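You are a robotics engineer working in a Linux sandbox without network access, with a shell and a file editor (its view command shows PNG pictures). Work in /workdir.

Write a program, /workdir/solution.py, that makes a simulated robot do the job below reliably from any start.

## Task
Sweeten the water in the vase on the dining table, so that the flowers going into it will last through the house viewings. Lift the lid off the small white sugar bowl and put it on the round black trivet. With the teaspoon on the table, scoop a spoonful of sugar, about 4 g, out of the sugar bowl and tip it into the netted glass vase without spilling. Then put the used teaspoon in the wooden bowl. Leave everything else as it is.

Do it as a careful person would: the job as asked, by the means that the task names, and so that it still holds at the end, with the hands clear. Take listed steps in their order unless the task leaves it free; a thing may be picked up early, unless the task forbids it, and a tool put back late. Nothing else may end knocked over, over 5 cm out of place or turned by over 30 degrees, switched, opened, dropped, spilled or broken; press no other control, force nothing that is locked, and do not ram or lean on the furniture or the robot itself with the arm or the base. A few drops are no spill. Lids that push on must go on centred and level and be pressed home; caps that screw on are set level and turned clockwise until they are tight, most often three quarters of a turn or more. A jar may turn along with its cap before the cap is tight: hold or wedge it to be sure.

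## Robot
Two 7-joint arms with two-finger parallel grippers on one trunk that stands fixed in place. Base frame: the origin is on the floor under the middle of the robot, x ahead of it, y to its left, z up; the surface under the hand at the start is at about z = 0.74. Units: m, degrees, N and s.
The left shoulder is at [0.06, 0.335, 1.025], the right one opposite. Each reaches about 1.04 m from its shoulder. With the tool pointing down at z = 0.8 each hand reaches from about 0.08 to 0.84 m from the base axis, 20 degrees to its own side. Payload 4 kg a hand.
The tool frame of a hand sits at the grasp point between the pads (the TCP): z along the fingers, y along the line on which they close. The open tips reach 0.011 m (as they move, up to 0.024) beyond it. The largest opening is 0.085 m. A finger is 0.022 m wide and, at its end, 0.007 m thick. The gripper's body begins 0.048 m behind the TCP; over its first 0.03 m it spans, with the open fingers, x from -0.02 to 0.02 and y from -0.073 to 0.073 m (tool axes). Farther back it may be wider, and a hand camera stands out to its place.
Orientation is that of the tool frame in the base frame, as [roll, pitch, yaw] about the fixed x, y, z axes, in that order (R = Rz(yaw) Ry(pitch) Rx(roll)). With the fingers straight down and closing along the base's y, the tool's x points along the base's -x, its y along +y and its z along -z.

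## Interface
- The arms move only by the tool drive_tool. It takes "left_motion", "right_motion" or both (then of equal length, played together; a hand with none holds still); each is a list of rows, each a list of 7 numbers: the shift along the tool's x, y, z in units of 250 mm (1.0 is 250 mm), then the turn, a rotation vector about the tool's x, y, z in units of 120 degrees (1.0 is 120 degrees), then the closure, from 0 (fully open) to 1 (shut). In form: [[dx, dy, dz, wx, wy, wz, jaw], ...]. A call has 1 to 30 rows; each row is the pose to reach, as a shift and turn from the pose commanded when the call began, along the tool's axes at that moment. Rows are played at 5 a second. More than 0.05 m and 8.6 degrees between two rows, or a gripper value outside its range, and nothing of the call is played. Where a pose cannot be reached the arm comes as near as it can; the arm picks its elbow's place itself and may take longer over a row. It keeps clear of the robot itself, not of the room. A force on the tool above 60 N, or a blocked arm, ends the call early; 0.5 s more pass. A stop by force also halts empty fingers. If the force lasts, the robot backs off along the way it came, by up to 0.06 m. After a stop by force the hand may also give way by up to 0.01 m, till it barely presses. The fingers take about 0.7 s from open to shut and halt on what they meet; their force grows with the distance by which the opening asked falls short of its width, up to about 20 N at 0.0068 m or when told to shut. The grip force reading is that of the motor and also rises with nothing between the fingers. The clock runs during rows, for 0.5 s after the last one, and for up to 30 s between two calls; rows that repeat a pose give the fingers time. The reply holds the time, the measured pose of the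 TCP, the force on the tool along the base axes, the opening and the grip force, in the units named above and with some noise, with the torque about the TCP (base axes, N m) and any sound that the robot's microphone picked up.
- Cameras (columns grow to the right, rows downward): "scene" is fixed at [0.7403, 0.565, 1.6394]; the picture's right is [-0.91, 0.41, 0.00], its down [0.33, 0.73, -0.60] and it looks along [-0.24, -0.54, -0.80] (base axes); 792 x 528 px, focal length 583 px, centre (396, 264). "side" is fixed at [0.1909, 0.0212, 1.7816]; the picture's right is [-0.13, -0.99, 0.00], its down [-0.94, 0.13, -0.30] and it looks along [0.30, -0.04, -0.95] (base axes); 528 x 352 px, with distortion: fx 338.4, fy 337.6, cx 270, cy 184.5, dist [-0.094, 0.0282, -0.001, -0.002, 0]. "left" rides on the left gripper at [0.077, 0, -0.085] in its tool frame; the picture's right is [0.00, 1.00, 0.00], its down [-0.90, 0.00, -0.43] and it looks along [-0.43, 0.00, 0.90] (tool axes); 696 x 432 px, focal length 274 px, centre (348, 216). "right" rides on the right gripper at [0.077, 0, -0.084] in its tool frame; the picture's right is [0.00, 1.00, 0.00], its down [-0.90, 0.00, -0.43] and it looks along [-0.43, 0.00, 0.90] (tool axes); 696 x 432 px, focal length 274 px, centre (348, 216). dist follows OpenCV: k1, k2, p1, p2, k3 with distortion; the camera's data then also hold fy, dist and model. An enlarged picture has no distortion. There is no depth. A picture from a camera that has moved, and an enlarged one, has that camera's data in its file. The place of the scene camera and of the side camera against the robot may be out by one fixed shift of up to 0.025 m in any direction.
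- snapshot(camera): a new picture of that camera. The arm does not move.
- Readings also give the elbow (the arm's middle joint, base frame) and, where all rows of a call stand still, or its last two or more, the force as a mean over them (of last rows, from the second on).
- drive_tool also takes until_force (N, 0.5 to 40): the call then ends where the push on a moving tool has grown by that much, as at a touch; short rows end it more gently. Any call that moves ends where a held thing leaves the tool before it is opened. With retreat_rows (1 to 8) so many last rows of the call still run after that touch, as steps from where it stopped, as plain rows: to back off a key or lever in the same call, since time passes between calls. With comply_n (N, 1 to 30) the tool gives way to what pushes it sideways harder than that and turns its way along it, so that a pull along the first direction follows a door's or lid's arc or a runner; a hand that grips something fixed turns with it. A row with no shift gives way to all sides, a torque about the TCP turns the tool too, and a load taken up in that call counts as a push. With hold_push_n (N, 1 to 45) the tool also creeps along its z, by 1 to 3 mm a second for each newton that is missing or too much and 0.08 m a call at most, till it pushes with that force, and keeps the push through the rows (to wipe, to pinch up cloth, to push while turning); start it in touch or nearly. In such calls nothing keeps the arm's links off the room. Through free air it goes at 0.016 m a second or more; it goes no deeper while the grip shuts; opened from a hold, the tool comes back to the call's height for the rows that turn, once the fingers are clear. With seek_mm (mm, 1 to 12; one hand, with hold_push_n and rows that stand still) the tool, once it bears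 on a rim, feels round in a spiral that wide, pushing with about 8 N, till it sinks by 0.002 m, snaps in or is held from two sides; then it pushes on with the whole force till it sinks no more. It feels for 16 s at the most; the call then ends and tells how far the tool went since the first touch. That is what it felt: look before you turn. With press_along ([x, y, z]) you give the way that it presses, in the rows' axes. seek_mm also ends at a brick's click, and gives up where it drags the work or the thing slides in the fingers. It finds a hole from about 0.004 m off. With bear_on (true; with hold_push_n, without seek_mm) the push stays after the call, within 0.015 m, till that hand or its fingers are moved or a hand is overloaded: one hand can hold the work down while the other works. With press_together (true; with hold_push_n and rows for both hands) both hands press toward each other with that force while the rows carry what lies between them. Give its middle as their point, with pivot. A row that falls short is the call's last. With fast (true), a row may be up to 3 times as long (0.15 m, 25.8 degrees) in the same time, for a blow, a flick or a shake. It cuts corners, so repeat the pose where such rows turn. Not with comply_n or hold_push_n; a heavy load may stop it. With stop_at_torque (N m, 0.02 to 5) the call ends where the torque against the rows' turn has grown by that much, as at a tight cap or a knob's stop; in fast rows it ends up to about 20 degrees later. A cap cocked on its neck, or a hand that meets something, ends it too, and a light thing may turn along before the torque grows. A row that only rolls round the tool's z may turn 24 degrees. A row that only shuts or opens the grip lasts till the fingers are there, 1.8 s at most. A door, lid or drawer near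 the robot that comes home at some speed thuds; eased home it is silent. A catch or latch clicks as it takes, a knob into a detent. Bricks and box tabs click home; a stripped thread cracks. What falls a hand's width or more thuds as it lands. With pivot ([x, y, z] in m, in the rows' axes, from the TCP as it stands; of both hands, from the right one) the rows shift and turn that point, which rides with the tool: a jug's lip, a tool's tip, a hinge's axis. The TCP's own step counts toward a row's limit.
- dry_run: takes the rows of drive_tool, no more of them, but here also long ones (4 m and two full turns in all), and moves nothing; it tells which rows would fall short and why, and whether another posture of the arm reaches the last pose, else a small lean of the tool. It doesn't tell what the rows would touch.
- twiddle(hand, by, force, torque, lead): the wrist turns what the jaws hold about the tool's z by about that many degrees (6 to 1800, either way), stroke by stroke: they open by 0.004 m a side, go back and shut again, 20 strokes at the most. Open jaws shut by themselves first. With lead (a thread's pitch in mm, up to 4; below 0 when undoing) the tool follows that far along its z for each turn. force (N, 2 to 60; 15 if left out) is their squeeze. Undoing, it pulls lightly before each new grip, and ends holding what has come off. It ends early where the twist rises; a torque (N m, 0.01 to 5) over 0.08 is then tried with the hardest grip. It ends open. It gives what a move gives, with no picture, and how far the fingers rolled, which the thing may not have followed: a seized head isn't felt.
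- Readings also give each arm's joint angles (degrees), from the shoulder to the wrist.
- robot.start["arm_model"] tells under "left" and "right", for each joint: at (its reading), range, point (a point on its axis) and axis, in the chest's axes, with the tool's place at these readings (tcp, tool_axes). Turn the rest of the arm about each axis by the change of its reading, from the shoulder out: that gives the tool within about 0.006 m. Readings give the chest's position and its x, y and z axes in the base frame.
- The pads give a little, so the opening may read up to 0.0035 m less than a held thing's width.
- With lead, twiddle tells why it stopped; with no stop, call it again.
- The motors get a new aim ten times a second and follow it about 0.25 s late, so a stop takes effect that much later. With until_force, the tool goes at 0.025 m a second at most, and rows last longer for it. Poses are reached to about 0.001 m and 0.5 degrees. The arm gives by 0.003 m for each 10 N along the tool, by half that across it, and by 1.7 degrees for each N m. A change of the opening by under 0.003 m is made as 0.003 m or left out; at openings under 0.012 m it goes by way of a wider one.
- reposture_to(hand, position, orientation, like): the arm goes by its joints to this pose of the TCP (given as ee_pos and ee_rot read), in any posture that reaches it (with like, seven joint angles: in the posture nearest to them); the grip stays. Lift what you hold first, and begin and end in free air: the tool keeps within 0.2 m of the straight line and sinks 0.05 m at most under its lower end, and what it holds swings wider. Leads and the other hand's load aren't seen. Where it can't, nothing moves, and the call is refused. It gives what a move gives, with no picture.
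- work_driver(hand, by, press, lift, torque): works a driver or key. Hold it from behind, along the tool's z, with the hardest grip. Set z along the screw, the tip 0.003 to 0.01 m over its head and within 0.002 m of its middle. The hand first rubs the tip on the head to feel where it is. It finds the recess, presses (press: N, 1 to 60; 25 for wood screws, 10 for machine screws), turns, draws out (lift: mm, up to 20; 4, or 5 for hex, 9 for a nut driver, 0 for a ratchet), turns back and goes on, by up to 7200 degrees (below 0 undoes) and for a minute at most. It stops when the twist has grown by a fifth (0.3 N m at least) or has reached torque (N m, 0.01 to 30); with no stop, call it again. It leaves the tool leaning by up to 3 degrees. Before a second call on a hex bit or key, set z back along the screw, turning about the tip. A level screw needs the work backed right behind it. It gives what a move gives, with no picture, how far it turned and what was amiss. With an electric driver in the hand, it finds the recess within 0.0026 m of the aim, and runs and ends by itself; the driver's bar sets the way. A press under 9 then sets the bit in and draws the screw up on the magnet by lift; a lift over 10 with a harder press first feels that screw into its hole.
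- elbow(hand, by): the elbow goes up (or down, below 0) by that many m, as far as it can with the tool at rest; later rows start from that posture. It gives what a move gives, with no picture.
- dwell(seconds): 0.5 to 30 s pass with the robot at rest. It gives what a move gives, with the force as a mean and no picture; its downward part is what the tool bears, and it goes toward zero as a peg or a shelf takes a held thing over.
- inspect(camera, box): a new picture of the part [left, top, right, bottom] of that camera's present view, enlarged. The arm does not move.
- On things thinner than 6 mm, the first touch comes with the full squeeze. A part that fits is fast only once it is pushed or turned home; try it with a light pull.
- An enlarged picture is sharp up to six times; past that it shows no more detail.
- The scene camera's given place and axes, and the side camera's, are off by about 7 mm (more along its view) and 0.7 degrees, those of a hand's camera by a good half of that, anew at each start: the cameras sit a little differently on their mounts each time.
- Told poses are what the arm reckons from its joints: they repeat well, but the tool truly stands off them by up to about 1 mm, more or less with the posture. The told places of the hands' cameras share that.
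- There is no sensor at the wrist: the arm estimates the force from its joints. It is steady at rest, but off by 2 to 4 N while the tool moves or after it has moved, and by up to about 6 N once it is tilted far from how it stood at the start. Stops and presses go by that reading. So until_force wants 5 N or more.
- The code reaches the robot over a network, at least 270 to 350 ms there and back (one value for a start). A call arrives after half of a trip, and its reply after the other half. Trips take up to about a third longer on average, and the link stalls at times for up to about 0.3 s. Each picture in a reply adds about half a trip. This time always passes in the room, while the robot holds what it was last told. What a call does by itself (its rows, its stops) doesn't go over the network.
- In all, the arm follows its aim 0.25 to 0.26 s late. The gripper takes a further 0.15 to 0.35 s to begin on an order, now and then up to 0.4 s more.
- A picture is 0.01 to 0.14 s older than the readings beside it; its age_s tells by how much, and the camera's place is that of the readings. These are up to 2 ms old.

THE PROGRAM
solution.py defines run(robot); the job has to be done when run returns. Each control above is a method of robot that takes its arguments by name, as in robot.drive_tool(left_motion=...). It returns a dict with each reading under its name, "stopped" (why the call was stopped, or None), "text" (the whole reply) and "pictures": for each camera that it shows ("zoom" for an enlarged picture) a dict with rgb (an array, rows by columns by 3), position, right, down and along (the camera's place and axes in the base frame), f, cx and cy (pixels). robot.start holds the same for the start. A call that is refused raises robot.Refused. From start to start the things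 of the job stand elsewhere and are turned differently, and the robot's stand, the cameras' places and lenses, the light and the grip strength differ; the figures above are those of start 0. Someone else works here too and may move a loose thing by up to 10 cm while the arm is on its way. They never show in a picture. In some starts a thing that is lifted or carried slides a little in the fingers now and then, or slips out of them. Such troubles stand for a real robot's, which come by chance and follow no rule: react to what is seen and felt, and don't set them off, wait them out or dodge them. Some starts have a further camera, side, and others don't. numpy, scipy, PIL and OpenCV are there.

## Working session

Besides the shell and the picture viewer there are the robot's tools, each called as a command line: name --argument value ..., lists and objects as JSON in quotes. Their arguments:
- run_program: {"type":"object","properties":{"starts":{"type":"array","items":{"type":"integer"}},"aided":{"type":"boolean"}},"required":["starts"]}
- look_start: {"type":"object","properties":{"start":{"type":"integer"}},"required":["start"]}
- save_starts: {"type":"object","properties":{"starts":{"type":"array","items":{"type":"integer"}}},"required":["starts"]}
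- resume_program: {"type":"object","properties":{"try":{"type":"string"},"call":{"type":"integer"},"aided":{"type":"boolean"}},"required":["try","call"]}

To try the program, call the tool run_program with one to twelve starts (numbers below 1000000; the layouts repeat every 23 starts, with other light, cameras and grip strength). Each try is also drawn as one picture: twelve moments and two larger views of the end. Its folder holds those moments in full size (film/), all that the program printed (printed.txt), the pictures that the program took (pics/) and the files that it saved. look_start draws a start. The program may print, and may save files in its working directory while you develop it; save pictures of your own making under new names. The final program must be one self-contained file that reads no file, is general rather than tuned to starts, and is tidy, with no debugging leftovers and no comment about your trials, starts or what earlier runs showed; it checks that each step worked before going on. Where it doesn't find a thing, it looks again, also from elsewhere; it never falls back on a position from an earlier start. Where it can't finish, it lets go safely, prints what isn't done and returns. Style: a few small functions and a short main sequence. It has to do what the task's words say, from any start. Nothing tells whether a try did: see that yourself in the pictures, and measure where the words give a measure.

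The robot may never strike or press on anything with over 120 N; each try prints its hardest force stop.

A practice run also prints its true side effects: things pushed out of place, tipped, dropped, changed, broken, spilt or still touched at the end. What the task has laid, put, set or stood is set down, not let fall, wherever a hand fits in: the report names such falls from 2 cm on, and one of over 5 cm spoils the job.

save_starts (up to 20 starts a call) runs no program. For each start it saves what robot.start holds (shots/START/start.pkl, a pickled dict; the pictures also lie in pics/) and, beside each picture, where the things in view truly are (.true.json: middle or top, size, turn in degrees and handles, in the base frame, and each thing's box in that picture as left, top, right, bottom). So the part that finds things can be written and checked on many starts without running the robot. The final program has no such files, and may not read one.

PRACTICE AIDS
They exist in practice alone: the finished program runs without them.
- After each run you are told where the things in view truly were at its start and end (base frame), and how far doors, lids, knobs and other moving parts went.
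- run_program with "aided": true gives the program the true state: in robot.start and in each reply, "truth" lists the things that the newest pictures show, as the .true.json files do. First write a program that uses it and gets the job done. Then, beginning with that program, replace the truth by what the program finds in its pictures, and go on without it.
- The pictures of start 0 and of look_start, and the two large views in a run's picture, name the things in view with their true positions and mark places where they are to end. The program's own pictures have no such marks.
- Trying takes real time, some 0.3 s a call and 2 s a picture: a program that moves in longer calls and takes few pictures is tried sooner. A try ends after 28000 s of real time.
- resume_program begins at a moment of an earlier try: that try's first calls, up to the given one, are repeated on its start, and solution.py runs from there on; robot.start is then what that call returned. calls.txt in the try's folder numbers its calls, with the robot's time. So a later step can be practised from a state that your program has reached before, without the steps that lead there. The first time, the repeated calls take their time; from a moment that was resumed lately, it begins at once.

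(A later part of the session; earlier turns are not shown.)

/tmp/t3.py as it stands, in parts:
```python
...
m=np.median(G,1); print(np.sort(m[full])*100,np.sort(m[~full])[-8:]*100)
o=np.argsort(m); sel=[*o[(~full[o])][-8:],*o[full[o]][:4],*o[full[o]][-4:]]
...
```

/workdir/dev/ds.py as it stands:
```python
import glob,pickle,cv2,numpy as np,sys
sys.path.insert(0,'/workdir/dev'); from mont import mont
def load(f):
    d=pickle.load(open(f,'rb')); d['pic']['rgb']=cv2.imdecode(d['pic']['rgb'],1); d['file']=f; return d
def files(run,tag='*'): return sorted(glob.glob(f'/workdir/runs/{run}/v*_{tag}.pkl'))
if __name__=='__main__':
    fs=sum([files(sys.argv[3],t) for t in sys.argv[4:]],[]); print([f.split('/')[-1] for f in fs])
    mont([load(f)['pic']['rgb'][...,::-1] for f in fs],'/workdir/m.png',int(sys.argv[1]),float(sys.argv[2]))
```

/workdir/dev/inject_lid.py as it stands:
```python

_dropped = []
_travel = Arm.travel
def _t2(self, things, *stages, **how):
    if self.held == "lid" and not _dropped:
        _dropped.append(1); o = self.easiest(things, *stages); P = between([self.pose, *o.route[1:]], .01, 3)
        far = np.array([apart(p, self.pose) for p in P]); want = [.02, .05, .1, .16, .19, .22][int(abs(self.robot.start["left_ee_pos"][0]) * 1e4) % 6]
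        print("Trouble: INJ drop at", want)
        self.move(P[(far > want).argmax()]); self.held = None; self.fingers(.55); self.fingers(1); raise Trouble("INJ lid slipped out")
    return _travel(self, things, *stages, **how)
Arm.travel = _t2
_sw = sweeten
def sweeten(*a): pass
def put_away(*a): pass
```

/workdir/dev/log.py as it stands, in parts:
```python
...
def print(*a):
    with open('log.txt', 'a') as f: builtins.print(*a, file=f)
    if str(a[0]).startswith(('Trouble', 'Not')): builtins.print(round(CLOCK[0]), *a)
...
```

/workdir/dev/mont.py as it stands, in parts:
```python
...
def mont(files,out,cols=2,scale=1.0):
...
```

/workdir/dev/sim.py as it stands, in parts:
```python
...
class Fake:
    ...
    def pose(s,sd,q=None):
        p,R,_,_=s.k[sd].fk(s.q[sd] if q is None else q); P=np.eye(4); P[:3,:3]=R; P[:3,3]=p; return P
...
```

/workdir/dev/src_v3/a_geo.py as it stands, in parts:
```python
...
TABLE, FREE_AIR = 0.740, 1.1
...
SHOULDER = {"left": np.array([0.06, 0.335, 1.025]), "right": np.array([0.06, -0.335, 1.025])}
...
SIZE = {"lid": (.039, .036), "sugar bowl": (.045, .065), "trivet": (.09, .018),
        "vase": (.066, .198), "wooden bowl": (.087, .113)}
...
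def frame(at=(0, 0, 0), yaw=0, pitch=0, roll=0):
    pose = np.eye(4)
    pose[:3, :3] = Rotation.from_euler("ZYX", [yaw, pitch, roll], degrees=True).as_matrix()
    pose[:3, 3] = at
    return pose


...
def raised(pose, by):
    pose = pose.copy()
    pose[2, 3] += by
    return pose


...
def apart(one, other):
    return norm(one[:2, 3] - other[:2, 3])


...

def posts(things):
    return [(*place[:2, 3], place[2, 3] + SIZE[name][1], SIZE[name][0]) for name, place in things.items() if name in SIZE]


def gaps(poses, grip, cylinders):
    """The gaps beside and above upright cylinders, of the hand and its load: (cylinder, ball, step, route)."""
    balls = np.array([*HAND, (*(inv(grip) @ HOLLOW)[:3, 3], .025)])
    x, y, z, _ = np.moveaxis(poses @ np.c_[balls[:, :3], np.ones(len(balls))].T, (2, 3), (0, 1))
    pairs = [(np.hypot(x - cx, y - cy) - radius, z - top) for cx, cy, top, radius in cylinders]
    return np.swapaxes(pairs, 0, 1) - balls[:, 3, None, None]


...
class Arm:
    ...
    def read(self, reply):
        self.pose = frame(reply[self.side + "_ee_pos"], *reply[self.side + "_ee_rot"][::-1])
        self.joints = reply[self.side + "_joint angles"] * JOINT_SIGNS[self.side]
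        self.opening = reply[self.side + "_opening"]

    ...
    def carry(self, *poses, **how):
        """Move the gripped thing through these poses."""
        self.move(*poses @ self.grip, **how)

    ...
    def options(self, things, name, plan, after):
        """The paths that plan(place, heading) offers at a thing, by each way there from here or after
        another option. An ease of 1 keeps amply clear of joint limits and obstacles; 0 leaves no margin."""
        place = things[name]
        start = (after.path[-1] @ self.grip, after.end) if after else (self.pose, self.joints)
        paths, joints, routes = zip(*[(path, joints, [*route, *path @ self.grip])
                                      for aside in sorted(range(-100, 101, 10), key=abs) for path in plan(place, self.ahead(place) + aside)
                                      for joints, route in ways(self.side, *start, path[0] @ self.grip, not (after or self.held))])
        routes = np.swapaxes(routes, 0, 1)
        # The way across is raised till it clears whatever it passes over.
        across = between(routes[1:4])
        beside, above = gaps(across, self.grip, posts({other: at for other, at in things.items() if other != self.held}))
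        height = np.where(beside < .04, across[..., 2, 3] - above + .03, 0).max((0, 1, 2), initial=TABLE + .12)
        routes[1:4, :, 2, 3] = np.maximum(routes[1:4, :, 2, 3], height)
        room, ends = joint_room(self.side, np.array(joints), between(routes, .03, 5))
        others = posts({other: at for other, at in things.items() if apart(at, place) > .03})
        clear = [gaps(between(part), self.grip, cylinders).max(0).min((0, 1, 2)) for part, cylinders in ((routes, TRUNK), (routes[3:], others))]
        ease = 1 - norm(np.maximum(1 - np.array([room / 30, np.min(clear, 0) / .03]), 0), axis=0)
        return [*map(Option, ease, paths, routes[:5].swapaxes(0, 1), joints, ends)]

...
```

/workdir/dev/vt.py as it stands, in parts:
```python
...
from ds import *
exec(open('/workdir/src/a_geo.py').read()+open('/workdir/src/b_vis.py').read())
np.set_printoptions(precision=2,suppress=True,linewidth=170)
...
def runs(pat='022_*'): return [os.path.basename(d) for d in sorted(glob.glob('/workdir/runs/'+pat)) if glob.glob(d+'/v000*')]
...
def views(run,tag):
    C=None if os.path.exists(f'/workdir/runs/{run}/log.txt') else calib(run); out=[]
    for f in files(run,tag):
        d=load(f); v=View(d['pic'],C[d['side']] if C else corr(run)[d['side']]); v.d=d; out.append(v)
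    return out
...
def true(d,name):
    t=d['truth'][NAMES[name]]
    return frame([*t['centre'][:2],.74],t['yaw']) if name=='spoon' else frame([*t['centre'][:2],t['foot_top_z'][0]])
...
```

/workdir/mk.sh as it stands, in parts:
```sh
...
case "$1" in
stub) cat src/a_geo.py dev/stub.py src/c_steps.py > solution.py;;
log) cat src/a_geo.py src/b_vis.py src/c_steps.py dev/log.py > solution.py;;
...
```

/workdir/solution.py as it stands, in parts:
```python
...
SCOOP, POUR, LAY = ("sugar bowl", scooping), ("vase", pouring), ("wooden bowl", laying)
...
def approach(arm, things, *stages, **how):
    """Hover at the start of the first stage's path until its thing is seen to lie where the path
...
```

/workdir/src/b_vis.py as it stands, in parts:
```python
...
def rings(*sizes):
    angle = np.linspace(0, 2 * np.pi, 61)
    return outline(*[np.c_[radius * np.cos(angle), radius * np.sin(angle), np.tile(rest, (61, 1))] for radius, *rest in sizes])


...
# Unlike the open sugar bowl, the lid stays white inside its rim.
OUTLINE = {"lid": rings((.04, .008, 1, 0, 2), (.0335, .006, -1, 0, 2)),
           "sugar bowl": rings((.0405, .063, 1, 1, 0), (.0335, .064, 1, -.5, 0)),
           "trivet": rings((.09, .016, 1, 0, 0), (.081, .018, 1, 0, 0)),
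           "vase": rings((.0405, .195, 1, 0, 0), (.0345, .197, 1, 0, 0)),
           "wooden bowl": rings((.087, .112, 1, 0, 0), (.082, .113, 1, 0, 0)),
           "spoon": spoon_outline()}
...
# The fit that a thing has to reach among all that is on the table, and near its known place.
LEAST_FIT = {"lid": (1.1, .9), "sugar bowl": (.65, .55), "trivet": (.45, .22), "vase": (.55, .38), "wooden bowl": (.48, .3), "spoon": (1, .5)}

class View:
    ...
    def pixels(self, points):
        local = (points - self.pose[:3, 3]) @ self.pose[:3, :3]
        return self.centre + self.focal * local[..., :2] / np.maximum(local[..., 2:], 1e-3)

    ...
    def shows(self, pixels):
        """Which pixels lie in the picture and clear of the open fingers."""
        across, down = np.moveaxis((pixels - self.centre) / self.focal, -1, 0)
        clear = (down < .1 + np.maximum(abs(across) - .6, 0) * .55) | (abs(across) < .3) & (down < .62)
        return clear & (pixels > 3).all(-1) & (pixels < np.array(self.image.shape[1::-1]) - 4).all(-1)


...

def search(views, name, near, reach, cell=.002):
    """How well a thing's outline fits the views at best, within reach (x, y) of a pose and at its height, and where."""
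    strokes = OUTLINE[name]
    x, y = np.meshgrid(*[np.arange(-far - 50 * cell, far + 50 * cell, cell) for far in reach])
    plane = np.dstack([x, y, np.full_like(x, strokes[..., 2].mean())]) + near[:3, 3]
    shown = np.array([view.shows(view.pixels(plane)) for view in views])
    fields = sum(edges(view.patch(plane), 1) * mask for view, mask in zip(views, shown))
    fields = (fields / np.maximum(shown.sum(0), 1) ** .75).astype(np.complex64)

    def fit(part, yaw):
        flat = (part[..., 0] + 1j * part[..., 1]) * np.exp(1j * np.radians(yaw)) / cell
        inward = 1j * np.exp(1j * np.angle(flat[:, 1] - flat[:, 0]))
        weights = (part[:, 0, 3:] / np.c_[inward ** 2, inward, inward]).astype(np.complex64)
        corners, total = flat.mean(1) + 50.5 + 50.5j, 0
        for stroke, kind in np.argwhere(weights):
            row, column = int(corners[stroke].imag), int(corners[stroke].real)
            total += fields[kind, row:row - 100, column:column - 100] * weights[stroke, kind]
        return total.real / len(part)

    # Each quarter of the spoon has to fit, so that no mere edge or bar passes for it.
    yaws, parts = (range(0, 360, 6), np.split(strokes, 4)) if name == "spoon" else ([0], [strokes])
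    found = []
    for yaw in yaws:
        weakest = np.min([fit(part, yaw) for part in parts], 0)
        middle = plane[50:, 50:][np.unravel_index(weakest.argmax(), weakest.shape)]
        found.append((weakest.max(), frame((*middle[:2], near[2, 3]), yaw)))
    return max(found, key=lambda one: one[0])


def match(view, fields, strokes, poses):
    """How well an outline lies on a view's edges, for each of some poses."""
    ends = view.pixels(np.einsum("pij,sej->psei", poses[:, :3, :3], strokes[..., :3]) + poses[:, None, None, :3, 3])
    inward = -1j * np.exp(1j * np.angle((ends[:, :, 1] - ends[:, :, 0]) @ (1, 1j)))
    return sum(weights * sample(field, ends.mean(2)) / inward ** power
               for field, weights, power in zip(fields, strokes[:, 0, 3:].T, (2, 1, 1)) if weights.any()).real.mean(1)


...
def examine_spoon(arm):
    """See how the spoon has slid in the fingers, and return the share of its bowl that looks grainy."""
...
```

run_program --starts '[6,9,15,17,8,7]' --aided true

```text
start 6: the program ran to its end; ended at 206 s after 62 calls; force stops 0; side effects: none; picture: runs/032_start6/film.png
truly, at the start (base frame, m): sugar bowl lid middle [0.73, 0.05, 0.816], turned -90.0 degrees; trivet middle [0.72, 0.32, 0.749], turned -90.0 degrees; teaspoon middle [0.472, -0.302, 0.747], turned -64.0 degrees; sugar bowl middle [0.73, 0.05, 0.772], turned -90.0 degrees; netted glass vase middle [0.896, 0.054, 0.839], turned -44.0 degrees; wooden bowl middle [0.441, -0.064, 0.798], turned -47.0 degrees; checked place mat middle [0.461, 0.134, 0.741], its own corners [[0.312, 0.361, 0.742], [0.314, -0.081, 0.742], [0.606, -0.088, 0.742], [0.605, 0.354, 0.742]], 100% lying open
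truly, at the end (base frame, m): sugar bowl lid middle [0.725, 0.319, 0.776], turned -73.0 degrees; trivet middle [0.72, 0.32, 0.749], turned -90.0 degrees; teaspoon middle [0.472, -0.302, 0.747], turned -64.0 degrees; sugar bowl middle [0.73, 0.049, 0.772], turned -90.0 degrees; netted glass vase middle [0.896, 0.054, 0.839], turned -44.0 degrees; wooden bowl middle [0.441, -0.064, 0.798], turned -47.0 degrees
93 Trouble: INJ drop at 0.02
98 Trouble: INJ lid slipped out

start 9: the program ran to its end; ended at 637 s after 179 calls; force stops 0; side effects: sugar bowl lid was dropped, not set down; picture: runs/032_start9/film.png
truly, at the start (base frame, m): sugar bowl lid middle [0.63, -0.1, 0.816], turned -90.0 degrees; trivet middle [0.62, 0.17, 0.749], turned -90.0 degrees; teaspoon middle [0.493, -0.299, 0.747], turned -174.0 degrees; sugar bowl middle [0.63, -0.1, 0.772], turned -90.0 degrees; netted glass vase middle [0.826, -0.163, 0.839], turned 89.0 degrees; wooden bowl middle [0.329, -0.042, 0.798], turned 10.0 degrees; salt shaker middle [0.45, 0.35, 0.784], turned -90.0 degrees; checked place mat middle [0.361, -0.016, 0.741], its own corners [[0.212, 0.211, 0.742], [0.214, -0.231, 0.742], [0.506, -0.238, 0.742], [0.505, 0.204, 0.742]], 100% lying open
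truly, at the end (base frame, m): sugar bowl lid middle [0.622, 0.035, 0.76], turned 47.0 degrees; trivet middle [0.62, 0.17, 0.749], turned -90.0 degrees; teaspoon middle [0.493, -0.299, 0.747], turned -174.0 degrees; sugar bowl middle [0.629, -0.101, 0.772], turned -90.0 degrees; netted glass vase middle [0.826, -0.163, 0.839], turned 89.0 degrees; wooden bowl middle [0.329, -0.042, 0.798], turned 10.0 degrees
93 Trouble: INJ drop at 0.05
98 Trouble: INJ lid slipped out
177 Trouble: the lid is not in sight
254 Trouble: the lid is not in sight
325 Trouble: the lid is not in sight
401 Trouble: the lid is not in sight
476 Trouble: the lid is not in sight
553 Trouble: the lid is not in sight
628 Trouble: the lid is not in sight
637 Not done: put the lid on the trivet; tip a spoonful of sugar into the vase; lay the spoon in the wooden bowl

start 15: the program ran to its end; ended at 204 s after 61 calls; force stops 0; side effects: none; picture: runs/032_start15/film.png
truly, at the start (base frame, m): sugar bowl lid middle [0.63, 0.0, 0.816], turned -90.0 degrees; trivet middle [0.62, 0.27, 0.749], turned -90.0 degrees; teaspoon middle [0.691, -0.229, 0.747], turned -132.0 degrees; sugar bowl middle [0.63, 0.0, 0.772], turned -90.0 degrees; netted glass vase middle [0.987, 0.007, 0.839], turned -5.0 degrees; wooden bowl middle [0.279, 0.048, 0.798], turned -78.0 degrees; checked place mat middle [0.361, 0.084, 0.741], its own corners [[0.212, 0.311, 0.742], [0.214, -0.131, 0.742], [0.506, -0.138, 0.742], [0.505, 0.304, 0.742]], 100% lying open
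truly, at the end (base frame, m): sugar bowl lid middle [0.621, 0.269, 0.776], turned -36.0 degrees; trivet middle [0.62, 0.27, 0.749], turned -90.0 degrees; teaspoon middle [0.691, -0.229, 0.747], turned -132.0 degrees; sugar bowl middle [0.63, 0.0, 0.772], turned -90.0 degrees; netted glass vase middle [0.987, 0.007, 0.839], turned -5.0 degrees; wooden bowl middle [0.279, 0.048, 0.798], turned -78.0 degrees
92 Trouble: INJ drop at 0.1
97 Trouble: INJ lid slipped out

start 17: the program ran to its end; ended at 643 s after 179 calls; force stops 0; side effects: sugar bowl lid was dropped, not set down; picture: runs/032_start17/film.png
truly, at the start (base frame, m): sugar bowl lid middle [0.63, 0.0, 0.816], turned -90.0 degrees; trivet middle [0.62, 0.27, 0.749], turned -90.0 degrees; teaspoon middle [0.696, -0.372, 0.747], turned 123.0 degrees; sugar bowl middle [0.63, 0.0, 0.772], turned -90.0 degrees; netted glass vase middle [0.931, -0.039, 0.839], turned 10.0 degrees; wooden bowl middle [0.44, -0.009, 0.798], turned 155.0 degrees; checked place mat middle [0.361, 0.084, 0.741], its own corners [[0.213, 0.311, 0.742], [0.214, -0.131, 0.742], [0.506, -0.138, 0.742], [0.505, 0.304, 0.742]], 100% lying open
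truly, at the end (base frame, m): sugar bowl lid middle [0.652, 0.078, 0.76], turned 48.0 degrees; trivet middle [0.62, 0.27, 0.749], turned -90.0 degrees; teaspoon middle [0.696, -0.372, 0.747], turned 123.0 degrees; sugar bowl middle [0.63, 0.0, 0.772], turned -90.0 degrees; netted glass vase middle [0.931, -0.039, 0.839], turned 10.0 degrees; wooden bowl middle [0.44, -0.009, 0.798], turned 155.0 degrees
96 Trouble: INJ drop at 0.16
101 Trouble: INJ lid slipped out
181 Trouble: the lid is not in sight
259 Trouble: the lid is not in sight
330 Trouble: the lid is not in sight
407 Trouble: the lid is not in sight
484 Trouble: the lid is not in sight
562 Trouble: the lid is not in sight
635 Trouble: the lid is not in sight
643 Not done: put the lid on the trivet; tip a spoonful of sugar into the vase; lay the spoon in the wooden bowl

start 8: the program ran to its end; ended at 288 s after 87 calls; force stops 0; side effects: none; picture: runs/032_start8/film.png
truly, at the start (base frame, m): sugar bowl lid middle [0.63, 0.0, 0.816], turned -90.0 degrees; trivet middle [0.62, 0.27, 0.749], turned -90.0 degrees; teaspoon middle [0.67, -0.201, 0.747], turned -101.0 degrees; sugar bowl middle [0.63, 0.0, 0.772], turned -90.0 degrees; netted glass vase middle [0.859, -0.049, 0.839], turned -13.0 degrees; wooden bowl middle [0.311, -0.117, 0.799], turned 6.0 degrees; checked place mat middle [0.361, 0.084, 0.741], its own corners [[0.212, 0.311, 0.742], [0.214, -0.131, 0.742], [0.506, -0.138, 0.742], [0.505, 0.304, 0.742]], 100% lying open
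truly, at the end (base frame, m): sugar bowl lid middle [0.621, 0.27, 0.776], turned 20.0 degrees; trivet middle [0.62, 0.27, 0.749], turned -90.0 degrees; teaspoon middle [0.67, -0.201, 0.747], turned -101.0 degrees; sugar bowl middle [0.63, 0.0, 0.772], turned -90.0 degrees; netted glass vase middle [0.859, -0.049, 0.839], turned -13.0 degrees; wooden bowl middle [0.311, -0.117, 0.799], turned 6.0 degrees
94 Trouble: INJ drop at 0.19
99 Trouble: INJ lid slipped out
184 Trouble: the lid slipped out

start 7: the program ran to its end; ended at 213 s after 62 calls; force stops 0; side effects: sugar bowl lid was dropped, not set down; picture: runs/032_start7/film.png
truly, at the start (base frame, m): sugar bowl lid middle [0.63, -0.05, 0.816], turned -90.0 degrees; trivet middle [0.62, 0.22, 0.749], turned -90.0 degrees; teaspoon middle [0.555, -0.433, 0.747], turned -156.0 degrees; sugar bowl middle [0.63, -0.05, 0.772], turned -90.0 degrees; netted glass vase middle [0.86, -0.076, 0.839], turned -118.0 degrees; wooden bowl middle [0.33, 0.084, 0.798], turned -178.0 degrees; checked place mat middle [0.361, 0.034, 0.741], its own corners [[0.213, 0.261, 0.742], [0.214, -0.181, 0.742], [0.506, -0.188, 0.742], [0.505, 0.254, 0.742]], 100% lying open; salt shaker middle [0.45, 0.4, 0.784], turned -90.0 degrees
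truly, at the end (base frame, m): sugar bowl lid middle [0.621, 0.219, 0.776], turned -92.0 degrees; trivet middle [0.62, 0.22, 0.749], turned -90.0 degrees; teaspoon middle [0.555, -0.433, 0.747], turned -156.0 degrees; sugar bowl middle [0.63, -0.05, 0.772], turned -90.0 degrees; netted glass vase middle [0.86, -0.076, 0.839], turned -118.0 degrees; wooden bowl middle [0.33, 0.084, 0.798], turned -178.0 degrees
97 Trouble: INJ drop at 0.22
102 Trouble: INJ lid slipped out
```

```bash
cd /workdir; for s in 6 9 15 17 8 7; do echo "== $s"; grep -E "lid|Trouble" runs/032_start$s/log.txt | cut -c1-110 | head -14; done; python3 - <<'E'
import sys; sys.path.insert(0,'dev')
exec(open('/workdir/dev/vt.py').read())
ims=[]
for s in (6,9,15,17,8,7):
    V=views(f'032_start{s}','survey')[6:12]; t=V[-1].d['truth']['sugar bowl lid']; print(s,t['centre'],t.get('tilt'))
    c=np.array(t['centre']); V=[v for v in V if v.shows(v.pixels(c[None]))[0]]; V.sort(key=lambda v:norm(v.pose[:3,3]-c))
    for v in (V+V)[:2]:
        p=v.pixels(c[None])[0].astype(int); im=cv2.copyMakeBorder((v.image[...,::-1]*255).astype(np.uint8),60,60,60,60,0)[p[1]:p[1]+120,p[0]:p[0]+120]; ims.append(cv2.resize(im,(300,300),interpolation=cv2.INTER_CUBIC))
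mont(ims,'/workdir/m.png',4,1)
E
```

```text
== 6
  seek lid z0.798 1.79 [0.732, 0.048] 0 err 3
  87 left lid 1.46/1.16 [0.729, 0.048] hd -23 ease 1.0 err [-1.  -1.9  0. ]
Trouble: INJ drop at 0.02
Trouble: INJ lid slipped out
  seek lid z0.798 1.60 [0.736, 0.056] 0 err 6
  seek lid z0.758 1.30 [0.724, 0.046] 0 err 10
  seek lid z0.740 1.18 [0.734, 0.048] 0 err 6
 179 left lid 1.27/0.99 [0.73, 0.056] hd -32 ease 0.97 err [-0.8  3.   0. ]
 199 left lid 1.51/1.08 [0.725, 0.319] hd -1 ease 1.0 err [0.5 0.  0. ]
== 9
  seek lid z0.798 1.20 [0.63, -0.102] 0 err 2
  86 left lid 1.44/1.26 [0.629, -0.101] hd -37 ease 1.0 err [-1.4 -1.1  0. ]
Trouble: INJ drop at 0.05
Trouble: INJ lid slipped out
  seek lid z0.798 1.13 [0.612, 0.052] 0 err 20
  seek lid z0.758 1.60 [0.62, 0.036] 0 err 2
  seek lid z0.740 1.21 [0.622, 0.036] 0 err 1
  unseen lid 0.79
Trouble: the lid is not in sight
  seek lid z0.798 1.12 [0.612, 0.052] 0 err 20
  seek lid z0.758 1.57 [0.618, 0.036] 0 err 4
  seek lid z0.740 1.21 [0.622, 0.036] 0 err 1
  unseen lid 0.77
Trouble: the lid is not in sight
== 15
  seek lid z0.798 1.68 [0.632, -0.002] 0 err 3
  86 left lid 1.44/1.31 [0.63, -0.001] hd -30 ease 1.0 err [-0.2 -1.2  0. ]
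Trouble: INJ drop at 0.1
Trouble: INJ lid slipped out
  seek lid z0.798 0.90 [0.634, 0.112] 0 err 11
  seek lid z0.758 1.99 [0.638, 0.104] 0 err 4
  seek lid z0.740 2.06 [0.64, 0.104] 0 err 2
 178 left lid 1.49/1.33 [0.642, 0.103] hd -22 ease 0.91 err [-0.4 -0.9  0. ]
 196 left lid 1.54/1.15 [0.622, 0.268] hd 13 ease 1.0 err [ 0.6 -0.9  0. ]
== 17
  seek lid z0.798 1.61 [0.63, -0.002] 0 err 2
  88 left lid 1.43/1.23 [0.629, -0.001] hd -61 ease 1.0 err [-1.2 -0.9  0. ]
Trouble: INJ drop at 0.16
Trouble: INJ lid slipped out
  seek lid z0.798 0.69 [0.652, 0.066] 0 err 12
  seek lid z0.758 0.95 [0.622, -0.002] 0 err 85
  seek lid z0.740 1.19 [0.628, -0.002] 0 err 84
  unseen lid 0.7
Trouble: the lid is not in sight
  seek lid z0.798 0.70 [0.652, 0.066] 0 err 12
  seek lid z0.758 1.03 [0.622, -0.002] 0 err 85
  seek lid z0.740 1.19 [0.628, -0.002] 0 err 84
  unseen lid 0.7
Trouble: the lid is not in sight
== 8
  seek lid z0.798 1.96 [0.632, -0.002] 0 err 3
  86 left lid 1.47/1.28 [0.631, -0.001] hd -30 ease 1.0 err [ 1.5 -0.9  0. ]
Trouble: INJ drop at 0.19
Trouble: INJ lid slipped out
  seek lid z0.798 1.08 [0.644, 0.212] 0 err 8
  seek lid z0.758 2.11 [0.652, 0.22] 0 err 3
  seek lid z0.740 1.82 [0.654, 0.22] 0 err 4
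 177 left lid 1.47/1.15 [0.651, 0.217] hd -41 ease -0.32 err [ 0.7 -1.2  0. ]
Trouble: the lid slipped out
  seek lid z0.798 1.14 [0.64, 0.214] 0 err 9
  seek lid z0.758 2.13 [0.648, 0.222] 0 err 2
  seek lid z0.740 1.82 [0.652, 0.222] 0 err 5
 262 left lid 1.46/1.28 [0.647, 0.219] hd -51 ease -0.42 err [ 0.2 -0.8  0. ]
 279 left lid 1.56/1.22 [0.622, 0.269] hd 23 ease 0.06 err [ 0.9 -1.1  0. ]
== 7
  seek lid z0.798 1.64 [0.63, -0.052] 0 err 2
  90 left lid 1.42/1.28 [0.629, -0.05] hd -34 ease 0.98 err [-0.9 -0.5  0. ]
Trouble: INJ drop at 0.22
Trouble: INJ lid slipped out
  seek lid z0.798 1.26 [0.612, 0.166] 0 err 10
  seek lid z0.758 2.06 [0.618, 0.172] 0 err 4
  seek lid z0.740 1.88 [0.622, 0.172] 0 err 2
 185 right lid 1.50/1.30 [0.621, 0.17] hd 42 ease -0.53 err [ 0.5 -0.2  0. ]
 204 right lid 1.49/1.19 [0.622, 0.219] hd 15 ease -0.14 err [1.2 0.1 0. ]
6 [0.731, 0.053, 0.821] 11
9 [0.622, 0.035, 0.76] 138
15 [0.642, 0.104, 0.758] 0
17 [0.652, 0.078, 0.76] 138
8 [0.65, 0.218, 0.776] 0
7 [0.621, 0.17, 0.776] 0
```

View /workdir/m.png

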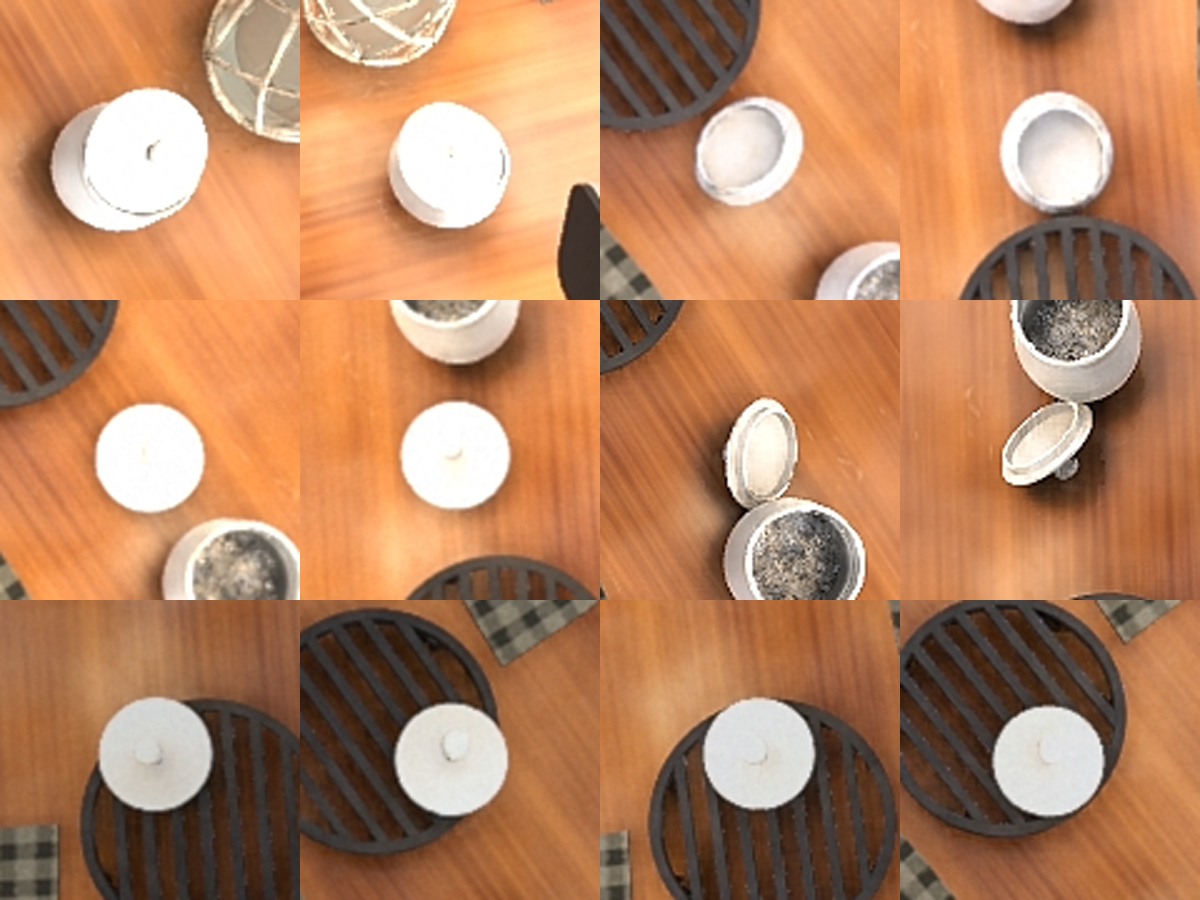

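```bash
cd /workdir && cat > dev/t_lid.py <<'E'
exec(open('/workdir/dev/vt.py').read())
import multiprocessing as mp
CAND=eval(sys.argv[1])
def job(run):
    out=[]
    V=views(run,'survey'); 
    for k in range(0,min(len(V),12),6):
        vs=V[k:k+6]
        if len(vs)<6: break
        d=vs[-1].d; L=true(d,'lid'); B=true(d,'sugar bowl'); row=[]
        if d['truth']['sugar bowl lid'].get('tilt',0)>30: continue
        for c in CAND:
            OUTLINE['lid']=rings(*c)
            t=search(vs,'lid',L,(.02,.02))
            ob=max(search(vs,'lid',frame((*B[:2,3],TABLE+up)),(.03,.03))[0] for up in (.058,.018,0)) if apart(L,B)>.1 else np.nan
            row.append((t[0],apart(t[1],L)*1000,ob,t[0]-ob))
        out.append(('survey %.3f'%L[2,3],run,row))
    for v in views(run,'lid')[:3]+views(run,'sugarbowl')[:1]:
        L=true(v.d,'lid'); B=true(v.d,'sugar bowl'); row=[]
        if v.d['truth']['sugar bowl lid'].get('tilt',0)>30: continue
        at=L if v.d['tag']=='lid' and norm(L[:3,3]-v.pose[:3,3])<.25 else raised(B,.058)
        for c in CAND:
            OUTLINE['lid']=rings(*c); fit,p=search([v],'lid',at,(.13,.13))
            row.append((fit,apart(p,at)*1000,0,0))
        out.append((('hover %.3f'%L[2,3]) if at is L else 'hover open',run,row))
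    return out
if __name__=='__main__':
    R=runs('03[012]_*')+runs('02[34]_*')
    with mp.Pool(2) as p: O=sum(p.map(job,R,1),[])
    for tag in sorted({o[0][:10 if 'survey' not in o[0] else 11] for o in O}):
        A=np.array([o[2] for o in O if o[0].startswith(tag)]); print(tag,len(A))
        for i,c in enumerate(CAND): print('   ',i,'min',np.nanmin(A[:,i],0),'max',np.nanmax(A[:,i],0), np.sort(A[:,i,0])[:4])
E
export OMP_NUM_THREADS=1; time python3 dev/t_lid.py "[((.04,.008,2,2,0),(.0335,.006,-1,1,0)),((.04,.008,1,0,2),(.0335,.006,-1,0,2)),((.04,.008,1,1,2),(.0335,.006,-1,0,2)),((.04,.008,2,0,2),(.0335,.006,-1,0,2)),((.04,.008,1,1,2),(.0335,.006,0,0,2)),((.0395,.008,1,1,2),(.032,.006,-1,0,2))]"
```

```text
hover 0.74 1
    0 min [1.68 0.   0.   0.  ] max [1.68 0.   0.   0.  ] [1.68]
    1 min [1.49 2.   0.   0.  ] max [1.49 2.   0.   0.  ] [1.49]
    2 min [1.92 2.   0.   0.  ] max [1.92 2.   0.   0.  ] [1.92]
    3 min [1.94 2.   0.   0.  ] max [1.94 2.   0.   0.  ] [1.94]
    4 min [2.17 2.83 0.   0.  ] max [2.17 2.83 0.   0.  ] [2.17]
    5 min [1.87 2.   0.   0.  ] max [1.87 2.   0.   0.  ] [1.87]
hover 0.75 29
    0 min [1.49 0.   0.   0.  ] max [1.67 2.83 0.   0.  ] [1.49 1.51 1.51 1.52]
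    1 min [1.45 0.   0.   0.  ] max [1.58 4.47 0.   0.  ] [1.45 1.47 1.47 1.48]
    2 min [1.84 0.   0.   0.  ] max [2.   4.47 0.   0.  ] [1.84 1.86 1.86 1.87]
    3 min [1.91 0.   0.   0.  ] max [2.06 4.47 0.   0.  ] [1.91 1.91 1.91 1.94]
    4 min [2.1 0.  0.  0. ] max [2.26 4.47 0.   0.  ] [2.1  2.12 2.14 2.14]
    5 min [1.79 0.   0.   0.  ] max [1.92 4.   0.   0.  ] [1.79 1.8  1.81 1.81]
hover 0.79 34
    0 min [1.43 0.   0.   0.  ] max [1.72 2.83 0.   0.  ] [1.43 1.58 1.61 1.62]
    1 min [1.23 0.   0.   0.  ] max [1.53 4.47 0.   0.  ] [1.23 1.39 1.4  1.4 ]
    2 min [1.54 0.   0.   0.  ] max [1.98 4.47 0.   0.  ] [1.54 1.78 1.79 1.8 ]
    3 min [1.63 0.   0.   0.  ] max [1.99 4.   0.   0.  ] [1.63 1.83 1.83 1.84]
    4 min [1.66 0.   0.   0.  ] max [2.21 6.   0.   0.  ] [1.66 1.95 1.98 1.99]
    5 min [1.4 0.  0.  0. ] max [1.91 4.47 0.   0.  ] [1.4  1.71 1.72 1.72]
hover open 23
    0 min [0.68 0.   0.   0.  ] max [ 1.05 10.2   0.    0.  ] [0.68 0.7  0.72 0.73]
    1 min [0.32 2.   0.   0.  ] max [  0.47 119.36   0.     0.  ] [0.32 0.35 0.35 0.35]
    2 min [0.52 2.   0.   0.  ] max [ 0.7  38.05  0.    0.  ] [0.52 0.52 0.54 0.54]
    3 min [0.41 2.   0.   0.  ] max [ 0.61 70.    0.    0.  ] [0.41 0.46 0.46 0.47]
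    4 min [0.65 2.   0.   0.  ] max [0.95 6.32 0.   0.  ] [0.65 0.67 0.69 0.72]
    5 min [0.42 2.83 0.   0.  ] max [  0.65 182.44   0.     0.  ] [0.42 0.45 0.46 0.47]
survey 0.74 2
    0 min [1.58 0.   1.28 0.06] max [2.27 2.83 1.52 0.99] [1.58 2.27]
    1 min [1.66 2.   0.83 0.83] max [2.06 4.47 1.07 0.99] [1.66 2.06]
    2 min [2.05 2.   1.08 0.96] max [2.66 4.47 1.38 1.27] [2.05 2.66]
    3 min [2.19 0.   1.24 0.94] max [2.67 4.47 1.44 1.23] [2.19 2.67]
    4 min [2.4  0.   1.38 1.02] max [3.01 2.83 1.66 1.35] [2.4  3.01]
    5 min [1.92 0.   1.03 0.89] max [2.53 2.83 1.34 1.19] [1.92 2.53]
survey 0.75 10
    0 min [2.01 0.   1.3  0.58] max [2.29 4.   1.49 0.86] [2.01 2.05 2.09 2.12]
    1 min [2.01 2.   0.81 0.85] max [2.18 4.47 1.28 1.21] [2.01 2.03 2.06 2.06]
    2 min [2.53 0.   1.06 0.97] max [2.75 4.   1.67 1.49] [2.53 2.54 2.57 2.63]
    3 min [2.65 0.   1.08 1.14] max [2.85 4.47 1.67 1.57] [2.65 2.67 2.7  2.71]
    4 min [2.87 0.   1.27 0.98] max [3.2  2.83 1.91 1.6 ] [2.87 2.87 2.89 2.97]
    5 min [2.35 0.   1.04 0.86] max [2.59 2.   1.6  1.4 ] [2.35 2.4  2.41 2.47]
survey 0.79 34
    0 min [1.42 0.    nan  nan] max [2.26 7.21  nan  nan] [1.42 1.52 1.63 1.7 ]
    1 min [1.2 0.  nan nan] max [1.98 7.21  nan  nan] [1.2  1.41 1.42 1.44]
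    2 min [1.53 0.    nan  nan] max [2.52 7.21  nan  nan] [1.53 1.76 1.79 1.81]
    3 min [1.59 0.    nan  nan] max [2.62 6.32  nan  nan] [1.59 1.86 1.87 1.91]
    4 min [1.69 0.    nan  nan] max [2.78 6.32  nan  nan] [1.69 1.96 1.98 2.01]
    5 min [1.41 0.    nan  nan] max [2.36 6.32  nan  nan] [1.41 1.63 1.64 1.71]
real	0m17.202s
user	0m30.562s
sys	0m1.552s
```

```bash
cd /workdir && cat > dev/t_false.py <<'E'
exec(open('/workdir/dev/vt.py').read())
import multiprocessing as mp, inspect
src=open('/workdir/src/b_vis.py').read(); a=src.index('def search'); b=src.index('def match')
exec(src[a:b].replace("        middle = plane","        for m in MASK: weakest[norm(plane[50:-50,50:-50,:2]-m[:2,3],axis=-1)<.06]=-9\n        middle = plane"))
CAND=eval(sys.argv[1])
def job(run):
    global MASK
    vs=views(run,'survey')[:6]; d=vs[-1].d; MASK=[true(d,'lid')]; row=[]
    for c in CAND:
        OUTLINE['lid']=rings(*c); f,p=search(vs,'lid',frame((.7,0,TABLE+.058)),(.6,1)); row.append([f,*p[:2,3]])
    return row
if __name__=='__main__':
    R=runs('03[12]_*')+runs('02[34]_*')
    with mp.Pool(2) as p: O=np.array(p.map(job,R,1))
    for i,c in enumerate(CAND): k=O[:,i,0].argsort()[-4:]; print(i,O[k,i].round(2).tolist())
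E
export OMP_NUM_THREADS=1; time python3 dev/t_false.py "[((.04,.008,1,1,2),(.0335,.006,-1,0,2)),((.04,.008,2,0,2),(.0335,.006,-1,0,2))]"
```

```text
0 [[0.77, 0.12, -0.36], [0.78, 0.12, 0.29], [0.81, 0.78, 0.57], [0.82, 0.78, 0.57]]
1 [[0.8, 0.11, 0.3], [0.81, 0.78, 0.57], [0.81, 0.12, -0.33], [0.84, 0.12, 0.3]]
real	0m42.915s
user	1m18.021s
sys	0m4.941s
```

```bash
cd /workdir && python3 - <<'E'
s=open('src/b_vis.py').read()
s=s.replace("rings((.04, .008, 1, 0, 2),","rings((.04, .008, 2, 0, 2),").replace('"lid": (1.1, .9),','"lid": (1.2, 1.1),')
open('src/b_vis.py','w').write(s)
s=open('src/a_geo.py').read()
s=s.replace('''def posts(things):
    return [(*place[:2, 3], place[2, 3] + SIZE[name][1], SIZE[name][0]) for name, place in things.items() if name in SIZE]


''','')
s=s.replace('''        beside, above = gaps(across, self.grip, posts({other: at for other, at in things.items() if other != self.held}))
''','''        beside, above = gaps(across, self.grip, posts)
''')
s=s.replace('''        routes = np.swapaxes(routes, 0, 1)
''','''        routes = np.swapaxes(routes, 0, 1)
        posts = [(*things[other][:2, 3], things[other][2, 3] + height, radius)
                 for other, (radius, height) in SIZE.items() if other != self.held]
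''')
s=s.replace('''        others = posts({other: at for other, at in things.items() if apart(at, place) > .03})
''','''        others = [(x, y, top, radius) for x, y, top, radius in posts if norm(place[:2, 3] - (x, y)) > radius]
''')
open('src/a_geo.py','w').write(s)
E
cat > dev/inject_dump.py <<'E'

def pour(arm, things):
    path = approach(arm, things, POUR, LAY, step=.02, turn=4)
    examine_spoon(arm)
    d = (SHOULDER[arm.side] - things["vase"][:3, 3]) * (1, 1, 0); d = frame(yaw=-40 if arm.side == "right" else 40)[:3, :3] @ (d / norm(d) * .13)
    path = frame(d) @ path
    arm.carry(path[1], step=.02, turn=4)
    arm.carry(*path[1:-2], path[-3], step=.012, turn=6)
    arm.carry(*path[-2:], step=.02); examine_spoon(arm); arm.held = "spoon"
def put_away(*a): pass
E
./mk.sh log; cat dev/inject_dump.py >> solution.py
```

```text
806 solution.py
```

run_program --starts '[1,2,3,11,16,19]' --aided true

```text
start 1: the program ran to its end; ended at 318 s after 111 calls; force stops 0; side effects: tea spoon is still touched; something was spilt; picture: runs/033_start1/film.png
truly, at the start (base frame, m): sugar bowl lid middle [0.63, -0.05, 0.816], turned -90.0 degrees; trivet middle [0.62, 0.22, 0.749], turned -90.0 degrees; teaspoon middle [0.486, -0.387, 0.747], turned 20.0 degrees; sugar bowl middle [0.63, -0.05, 0.772], turned -90.0 degrees; netted glass vase middle [0.785, -0.055, 0.839], turned 6.0 degrees; wooden bowl middle [0.4, -0.116, 0.798], turned 70.0 degrees; checked place mat middle [0.361, 0.034, 0.741], its own corners [[0.212, 0.261, 0.742], [0.214, -0.181, 0.742], [0.506, -0.188, 0.742], [0.505, 0.254, 0.742]], 100% lying open; salt shaker middle [0.45, 0.4, 0.784], turned -90.0 degrees
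truly, at the end (base frame, m): sugar bowl lid middle [0.621, 0.22, 0.776], turned -57.0 degrees; trivet middle [0.62, 0.22, 0.749], turned -90.0 degrees; teaspoon middle [0.58, -0.04, 0.972], turned -28.0 degrees; sugar bowl middle [0.63, -0.05, 0.772], turned -90.0 degrees; netted glass vase middle [0.785, -0.055, 0.839], turned 6.0 degrees; wooden bowl middle [0.4, -0.116, 0.798], turned 70.0 degrees; checked place mat middle [0.361, 0.034, 0.741], its own corners [[0.212, 0.261, 0.742], [0.214, -0.181, 0.742], [0.506, -0.188, 0.742], [0.505, 0.254, 0.742]], 100% lying open
166 Trouble: the spoon slipped out

start 2: the program ran to its end; ended at 194 s after 67 calls; force stops 0; side effects: spilled 3 ml or g; tea spoon is still touched; something was spilt; picture: runs/033_start2/film.png
truly, at the start (base frame, m): sugar bowl lid middle [0.63, -0.05, 0.816], turned -90.0 degrees; trivet middle [0.62, 0.22, 0.749], turned -90.0 degrees; teaspoon middle [0.373, -0.421, 0.747], turned -110.0 degrees; sugar bowl middle [0.63, -0.05, 0.772], turned -90.0 degrees; netted glass vase middle [0.894, -0.101, 0.839], turned 21.0 degrees; wooden bowl middle [0.331, 0.044, 0.798], turned 141.0 degrees; checked place mat middle [0.361, 0.034, 0.741], its own corners [[0.213, 0.261, 0.742], [0.214, -0.181, 0.742], [0.506, -0.188, 0.742], [0.505, 0.254, 0.742]], 100% lying open; salt shaker middle [0.45, 0.4, 0.784], turned -90.0 degrees
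truly, at the end (base frame, m): sugar bowl lid middle [0.62, 0.22, 0.776], turned -57.0 degrees; trivet middle [0.62, 0.22, 0.749], turned -90.0 degrees; teaspoon middle [0.7, -0.094, 0.974], turned -27.0 degrees; sugar bowl middle [0.63, -0.05, 0.772], turned -90.0 degrees; netted glass vase middle [0.894, -0.101, 0.839], turned 21.0 degrees; wooden bowl middle [0.331, 0.044, 0.798], turned 141.0 degrees; checked place mat middle [0.361, 0.034, 0.741], its own corners [[0.213, 0.261, 0.742], [0.214, -0.181, 0.742], [0.506, -0.188, 0.742], [0.505, 0.254, 0.742]], 100% lying open

start 3: the program ran to its end; ended at 214 s after 74 calls; force stops 0; side effects: spilled 3 ml or g; tea spoon is still touched; something was spilt; picture: runs/033_start3/film.png
truly, at the start (base frame, m): sugar bowl lid middle [0.63, -0.05, 0.816], turned -90.0 degrees; trivet middle [0.62, 0.22, 0.749], turned -90.0 degrees; teaspoon middle [0.542, -0.159, 0.747], turned -99.0 degrees; sugar bowl middle [0.63, -0.05, 0.772], turned -90.0 degrees; netted glass vase middle [0.872, -0.061, 0.839], turned -155.0 degrees; wooden bowl middle [0.374, -0.023, 0.798], turned 94.0 degrees; checked place mat middle [0.361, 0.034, 0.741], its own corners [[0.212, 0.261, 0.742], [0.214, -0.181, 0.742], [0.506, -0.188, 0.742], [0.505, 0.254, 0.742]], 100% lying open; salt shaker middle [0.45, 0.4, 0.784], turned -90.0 degrees
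truly, at the end (base frame, m): sugar bowl lid middle [0.619, 0.22, 0.776], turned -53.0 degrees; trivet middle [0.62, 0.22, 0.749], turned -90.0 degrees; teaspoon middle [0.688, -0.063, 0.971], turned 39.0 degrees; sugar bowl middle [0.63, -0.05, 0.772], turned -90.0 degrees; netted glass vase middle [0.872, -0.061, 0.839], turned -155.0 degrees; wooden bowl middle [0.374, -0.023, 0.798], turned 94.0 degrees; checked place mat middle [0.361, 0.034, 0.741], its own corners [[0.212, 0.261, 0.742], [0.214, -0.181, 0.742], [0.506, -0.188, 0.742], [0.505, 0.254, 0.742]], 100% lying open

start 11: the program ran to its end; ended at 401 s after 144 calls; force stops 0; side effects: spilled 3 ml or g; tea spoon is still touched; something was spilt; picture: runs/033_start11/film.png
truly, at the start (base frame, m): sugar bowl lid middle [0.63, -0.25, 0.816], turned -90.0 degrees; trivet middle [0.62, 0.02, 0.749], turned -90.0 degrees; teaspoon middle [0.624, -0.418, 0.747], turned -11.0 degrees; sugar bowl middle [0.63, -0.25, 0.772], turned -90.0 degrees; netted glass vase middle [1.031, -0.27, 0.839], turned 44.0 degrees; wooden bowl middle [0.341, -0.113, 0.798], turned -71.0 degrees; salt shaker middle [0.45, 0.2, 0.784], turned -90.0 degrees
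truly, at the end (base frame, m): sugar bowl lid middle [0.619, 0.021, 0.776], turned -66.0 degrees; trivet middle [0.62, 0.02, 0.749], turned -90.0 degrees; teaspoon middle [0.851, -0.227, 0.971], turned 24.0 degrees; sugar bowl middle [0.63, -0.25, 0.772], turned -90.0 degrees; netted glass vase middle [1.031, -0.27, 0.839], turned 44.0 degrees; wooden bowl middle [0.341, -0.113, 0.798], turned -71.0 degrees; checked place mat middle [0.976, -0.535, 0.741], its own corners [[0.749, -0.684, 0.742], [1.191, -0.682, 0.742], [1.198, -0.39, 0.742], [0.756, -0.391, 0.743]], 100% lying open
173 Trouble: the spoon slipped out
269 Trouble: the spoon slipped out

start 16: the program ran to its end; ended at 189 s after 65 calls; force stops 0; side effects: spilled 3 ml or g; tea spoon is still touched; something was spilt; picture: runs/033_start16/film.png
truly, at the start (base frame, m): sugar bowl lid middle [0.63, 0.05, 0.816], turned -90.0 degrees; trivet middle [0.62, 0.32, 0.749], turned -90.0 degrees; teaspoon middle [0.513, -0.334, 0.747], turned -18.0 degrees; sugar bowl middle [0.63, 0.05, 0.772], turned -90.0 degrees; netted glass vase middle [0.984, 0.024, 0.839], turned 21.0 degrees; wooden bowl middle [0.303, 0.019, 0.798], turned -163.0 degrees; checked place mat middle [0.361, 0.134, 0.741], its own corners [[0.213, 0.361, 0.742], [0.214, -0.081, 0.742], [0.506, -0.088, 0.742], [0.505, 0.354, 0.742]], 100% lying open
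truly, at the end (base frame, m): sugar bowl lid middle [0.622, 0.319, 0.776], turned -45.0 degrees; trivet middle [0.62, 0.32, 0.749], turned -90.0 degrees; teaspoon middle [0.787, -0.027, 0.974], turned 2.0 degrees; sugar bowl middle [0.63, 0.05, 0.772], turned -90.0 degrees; netted glass vase middle [0.984, 0.024, 0.839], turned 21.0 degrees; wooden bowl middle [0.303, 0.019, 0.798], turned -163.0 degrees; checked place mat middle [0.976, -0.235, 0.741], its own corners [[0.749, -0.384, 0.742], [1.191, -0.382, 0.742], [1.198, -0.09, 0.742], [0.756, -0.092, 0.743]], 100% lying open

start 19: the program ran to its end; ended at 317 s after 108 calls; force stops 0; side effects: spilled 3 ml or g; tea spoon is still touched; something was spilt; picture: runs/033_start19/film.png
truly, at the start (base frame, m): sugar bowl lid middle [0.63, -0.1, 0.816], turned -90.0 degrees; trivet middle [0.62, 0.17, 0.749], turned -90.0 degrees; teaspoon middle [0.619, -0.279, 0.747], turned 138.0 degrees; sugar bowl middle [0.63, -0.1, 0.772], turned -90.0 degrees; netted glass vase middle [0.796, -0.073, 0.839], turned -163.0 degrees; wooden bowl middle [0.442, -0.068, 0.798], turned 49.0 degrees; salt shaker middle [0.45, 0.35, 0.784], turned -90.0 degrees; checked place mat middle [0.361, -0.016, 0.741], its own corners [[0.213, 0.211, 0.742], [0.214, -0.231, 0.742], [0.506, -0.238, 0.742], [0.505, 0.204, 0.742]], 100% lying open
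truly, at the end (base frame, m): sugar bowl lid middle [0.621, 0.169, 0.776], turned -30.0 degrees; trivet middle [0.62, 0.17, 0.749], turned -90.0 degrees; teaspoon middle [0.604, -0.067, 0.971], turned 30.0 degrees; sugar bowl middle [0.642, -0.082, 0.772], turned -73.0 degrees; netted glass vase middle [0.796, -0.073, 0.839], turned -163.0 degrees; wooden bowl middle [0.442, -0.068, 0.798], turned 49.0 degrees; checked place mat middle [0.361, -0.016, 0.741], its own corners [[0.213, 0.211, 0.742], [0.214, -0.231, 0.742], [0.506, -0.238, 0.742], [0.505, 0.204, 0.742]], 100% lying open
126 Trouble: the fingers missed the spoon
```

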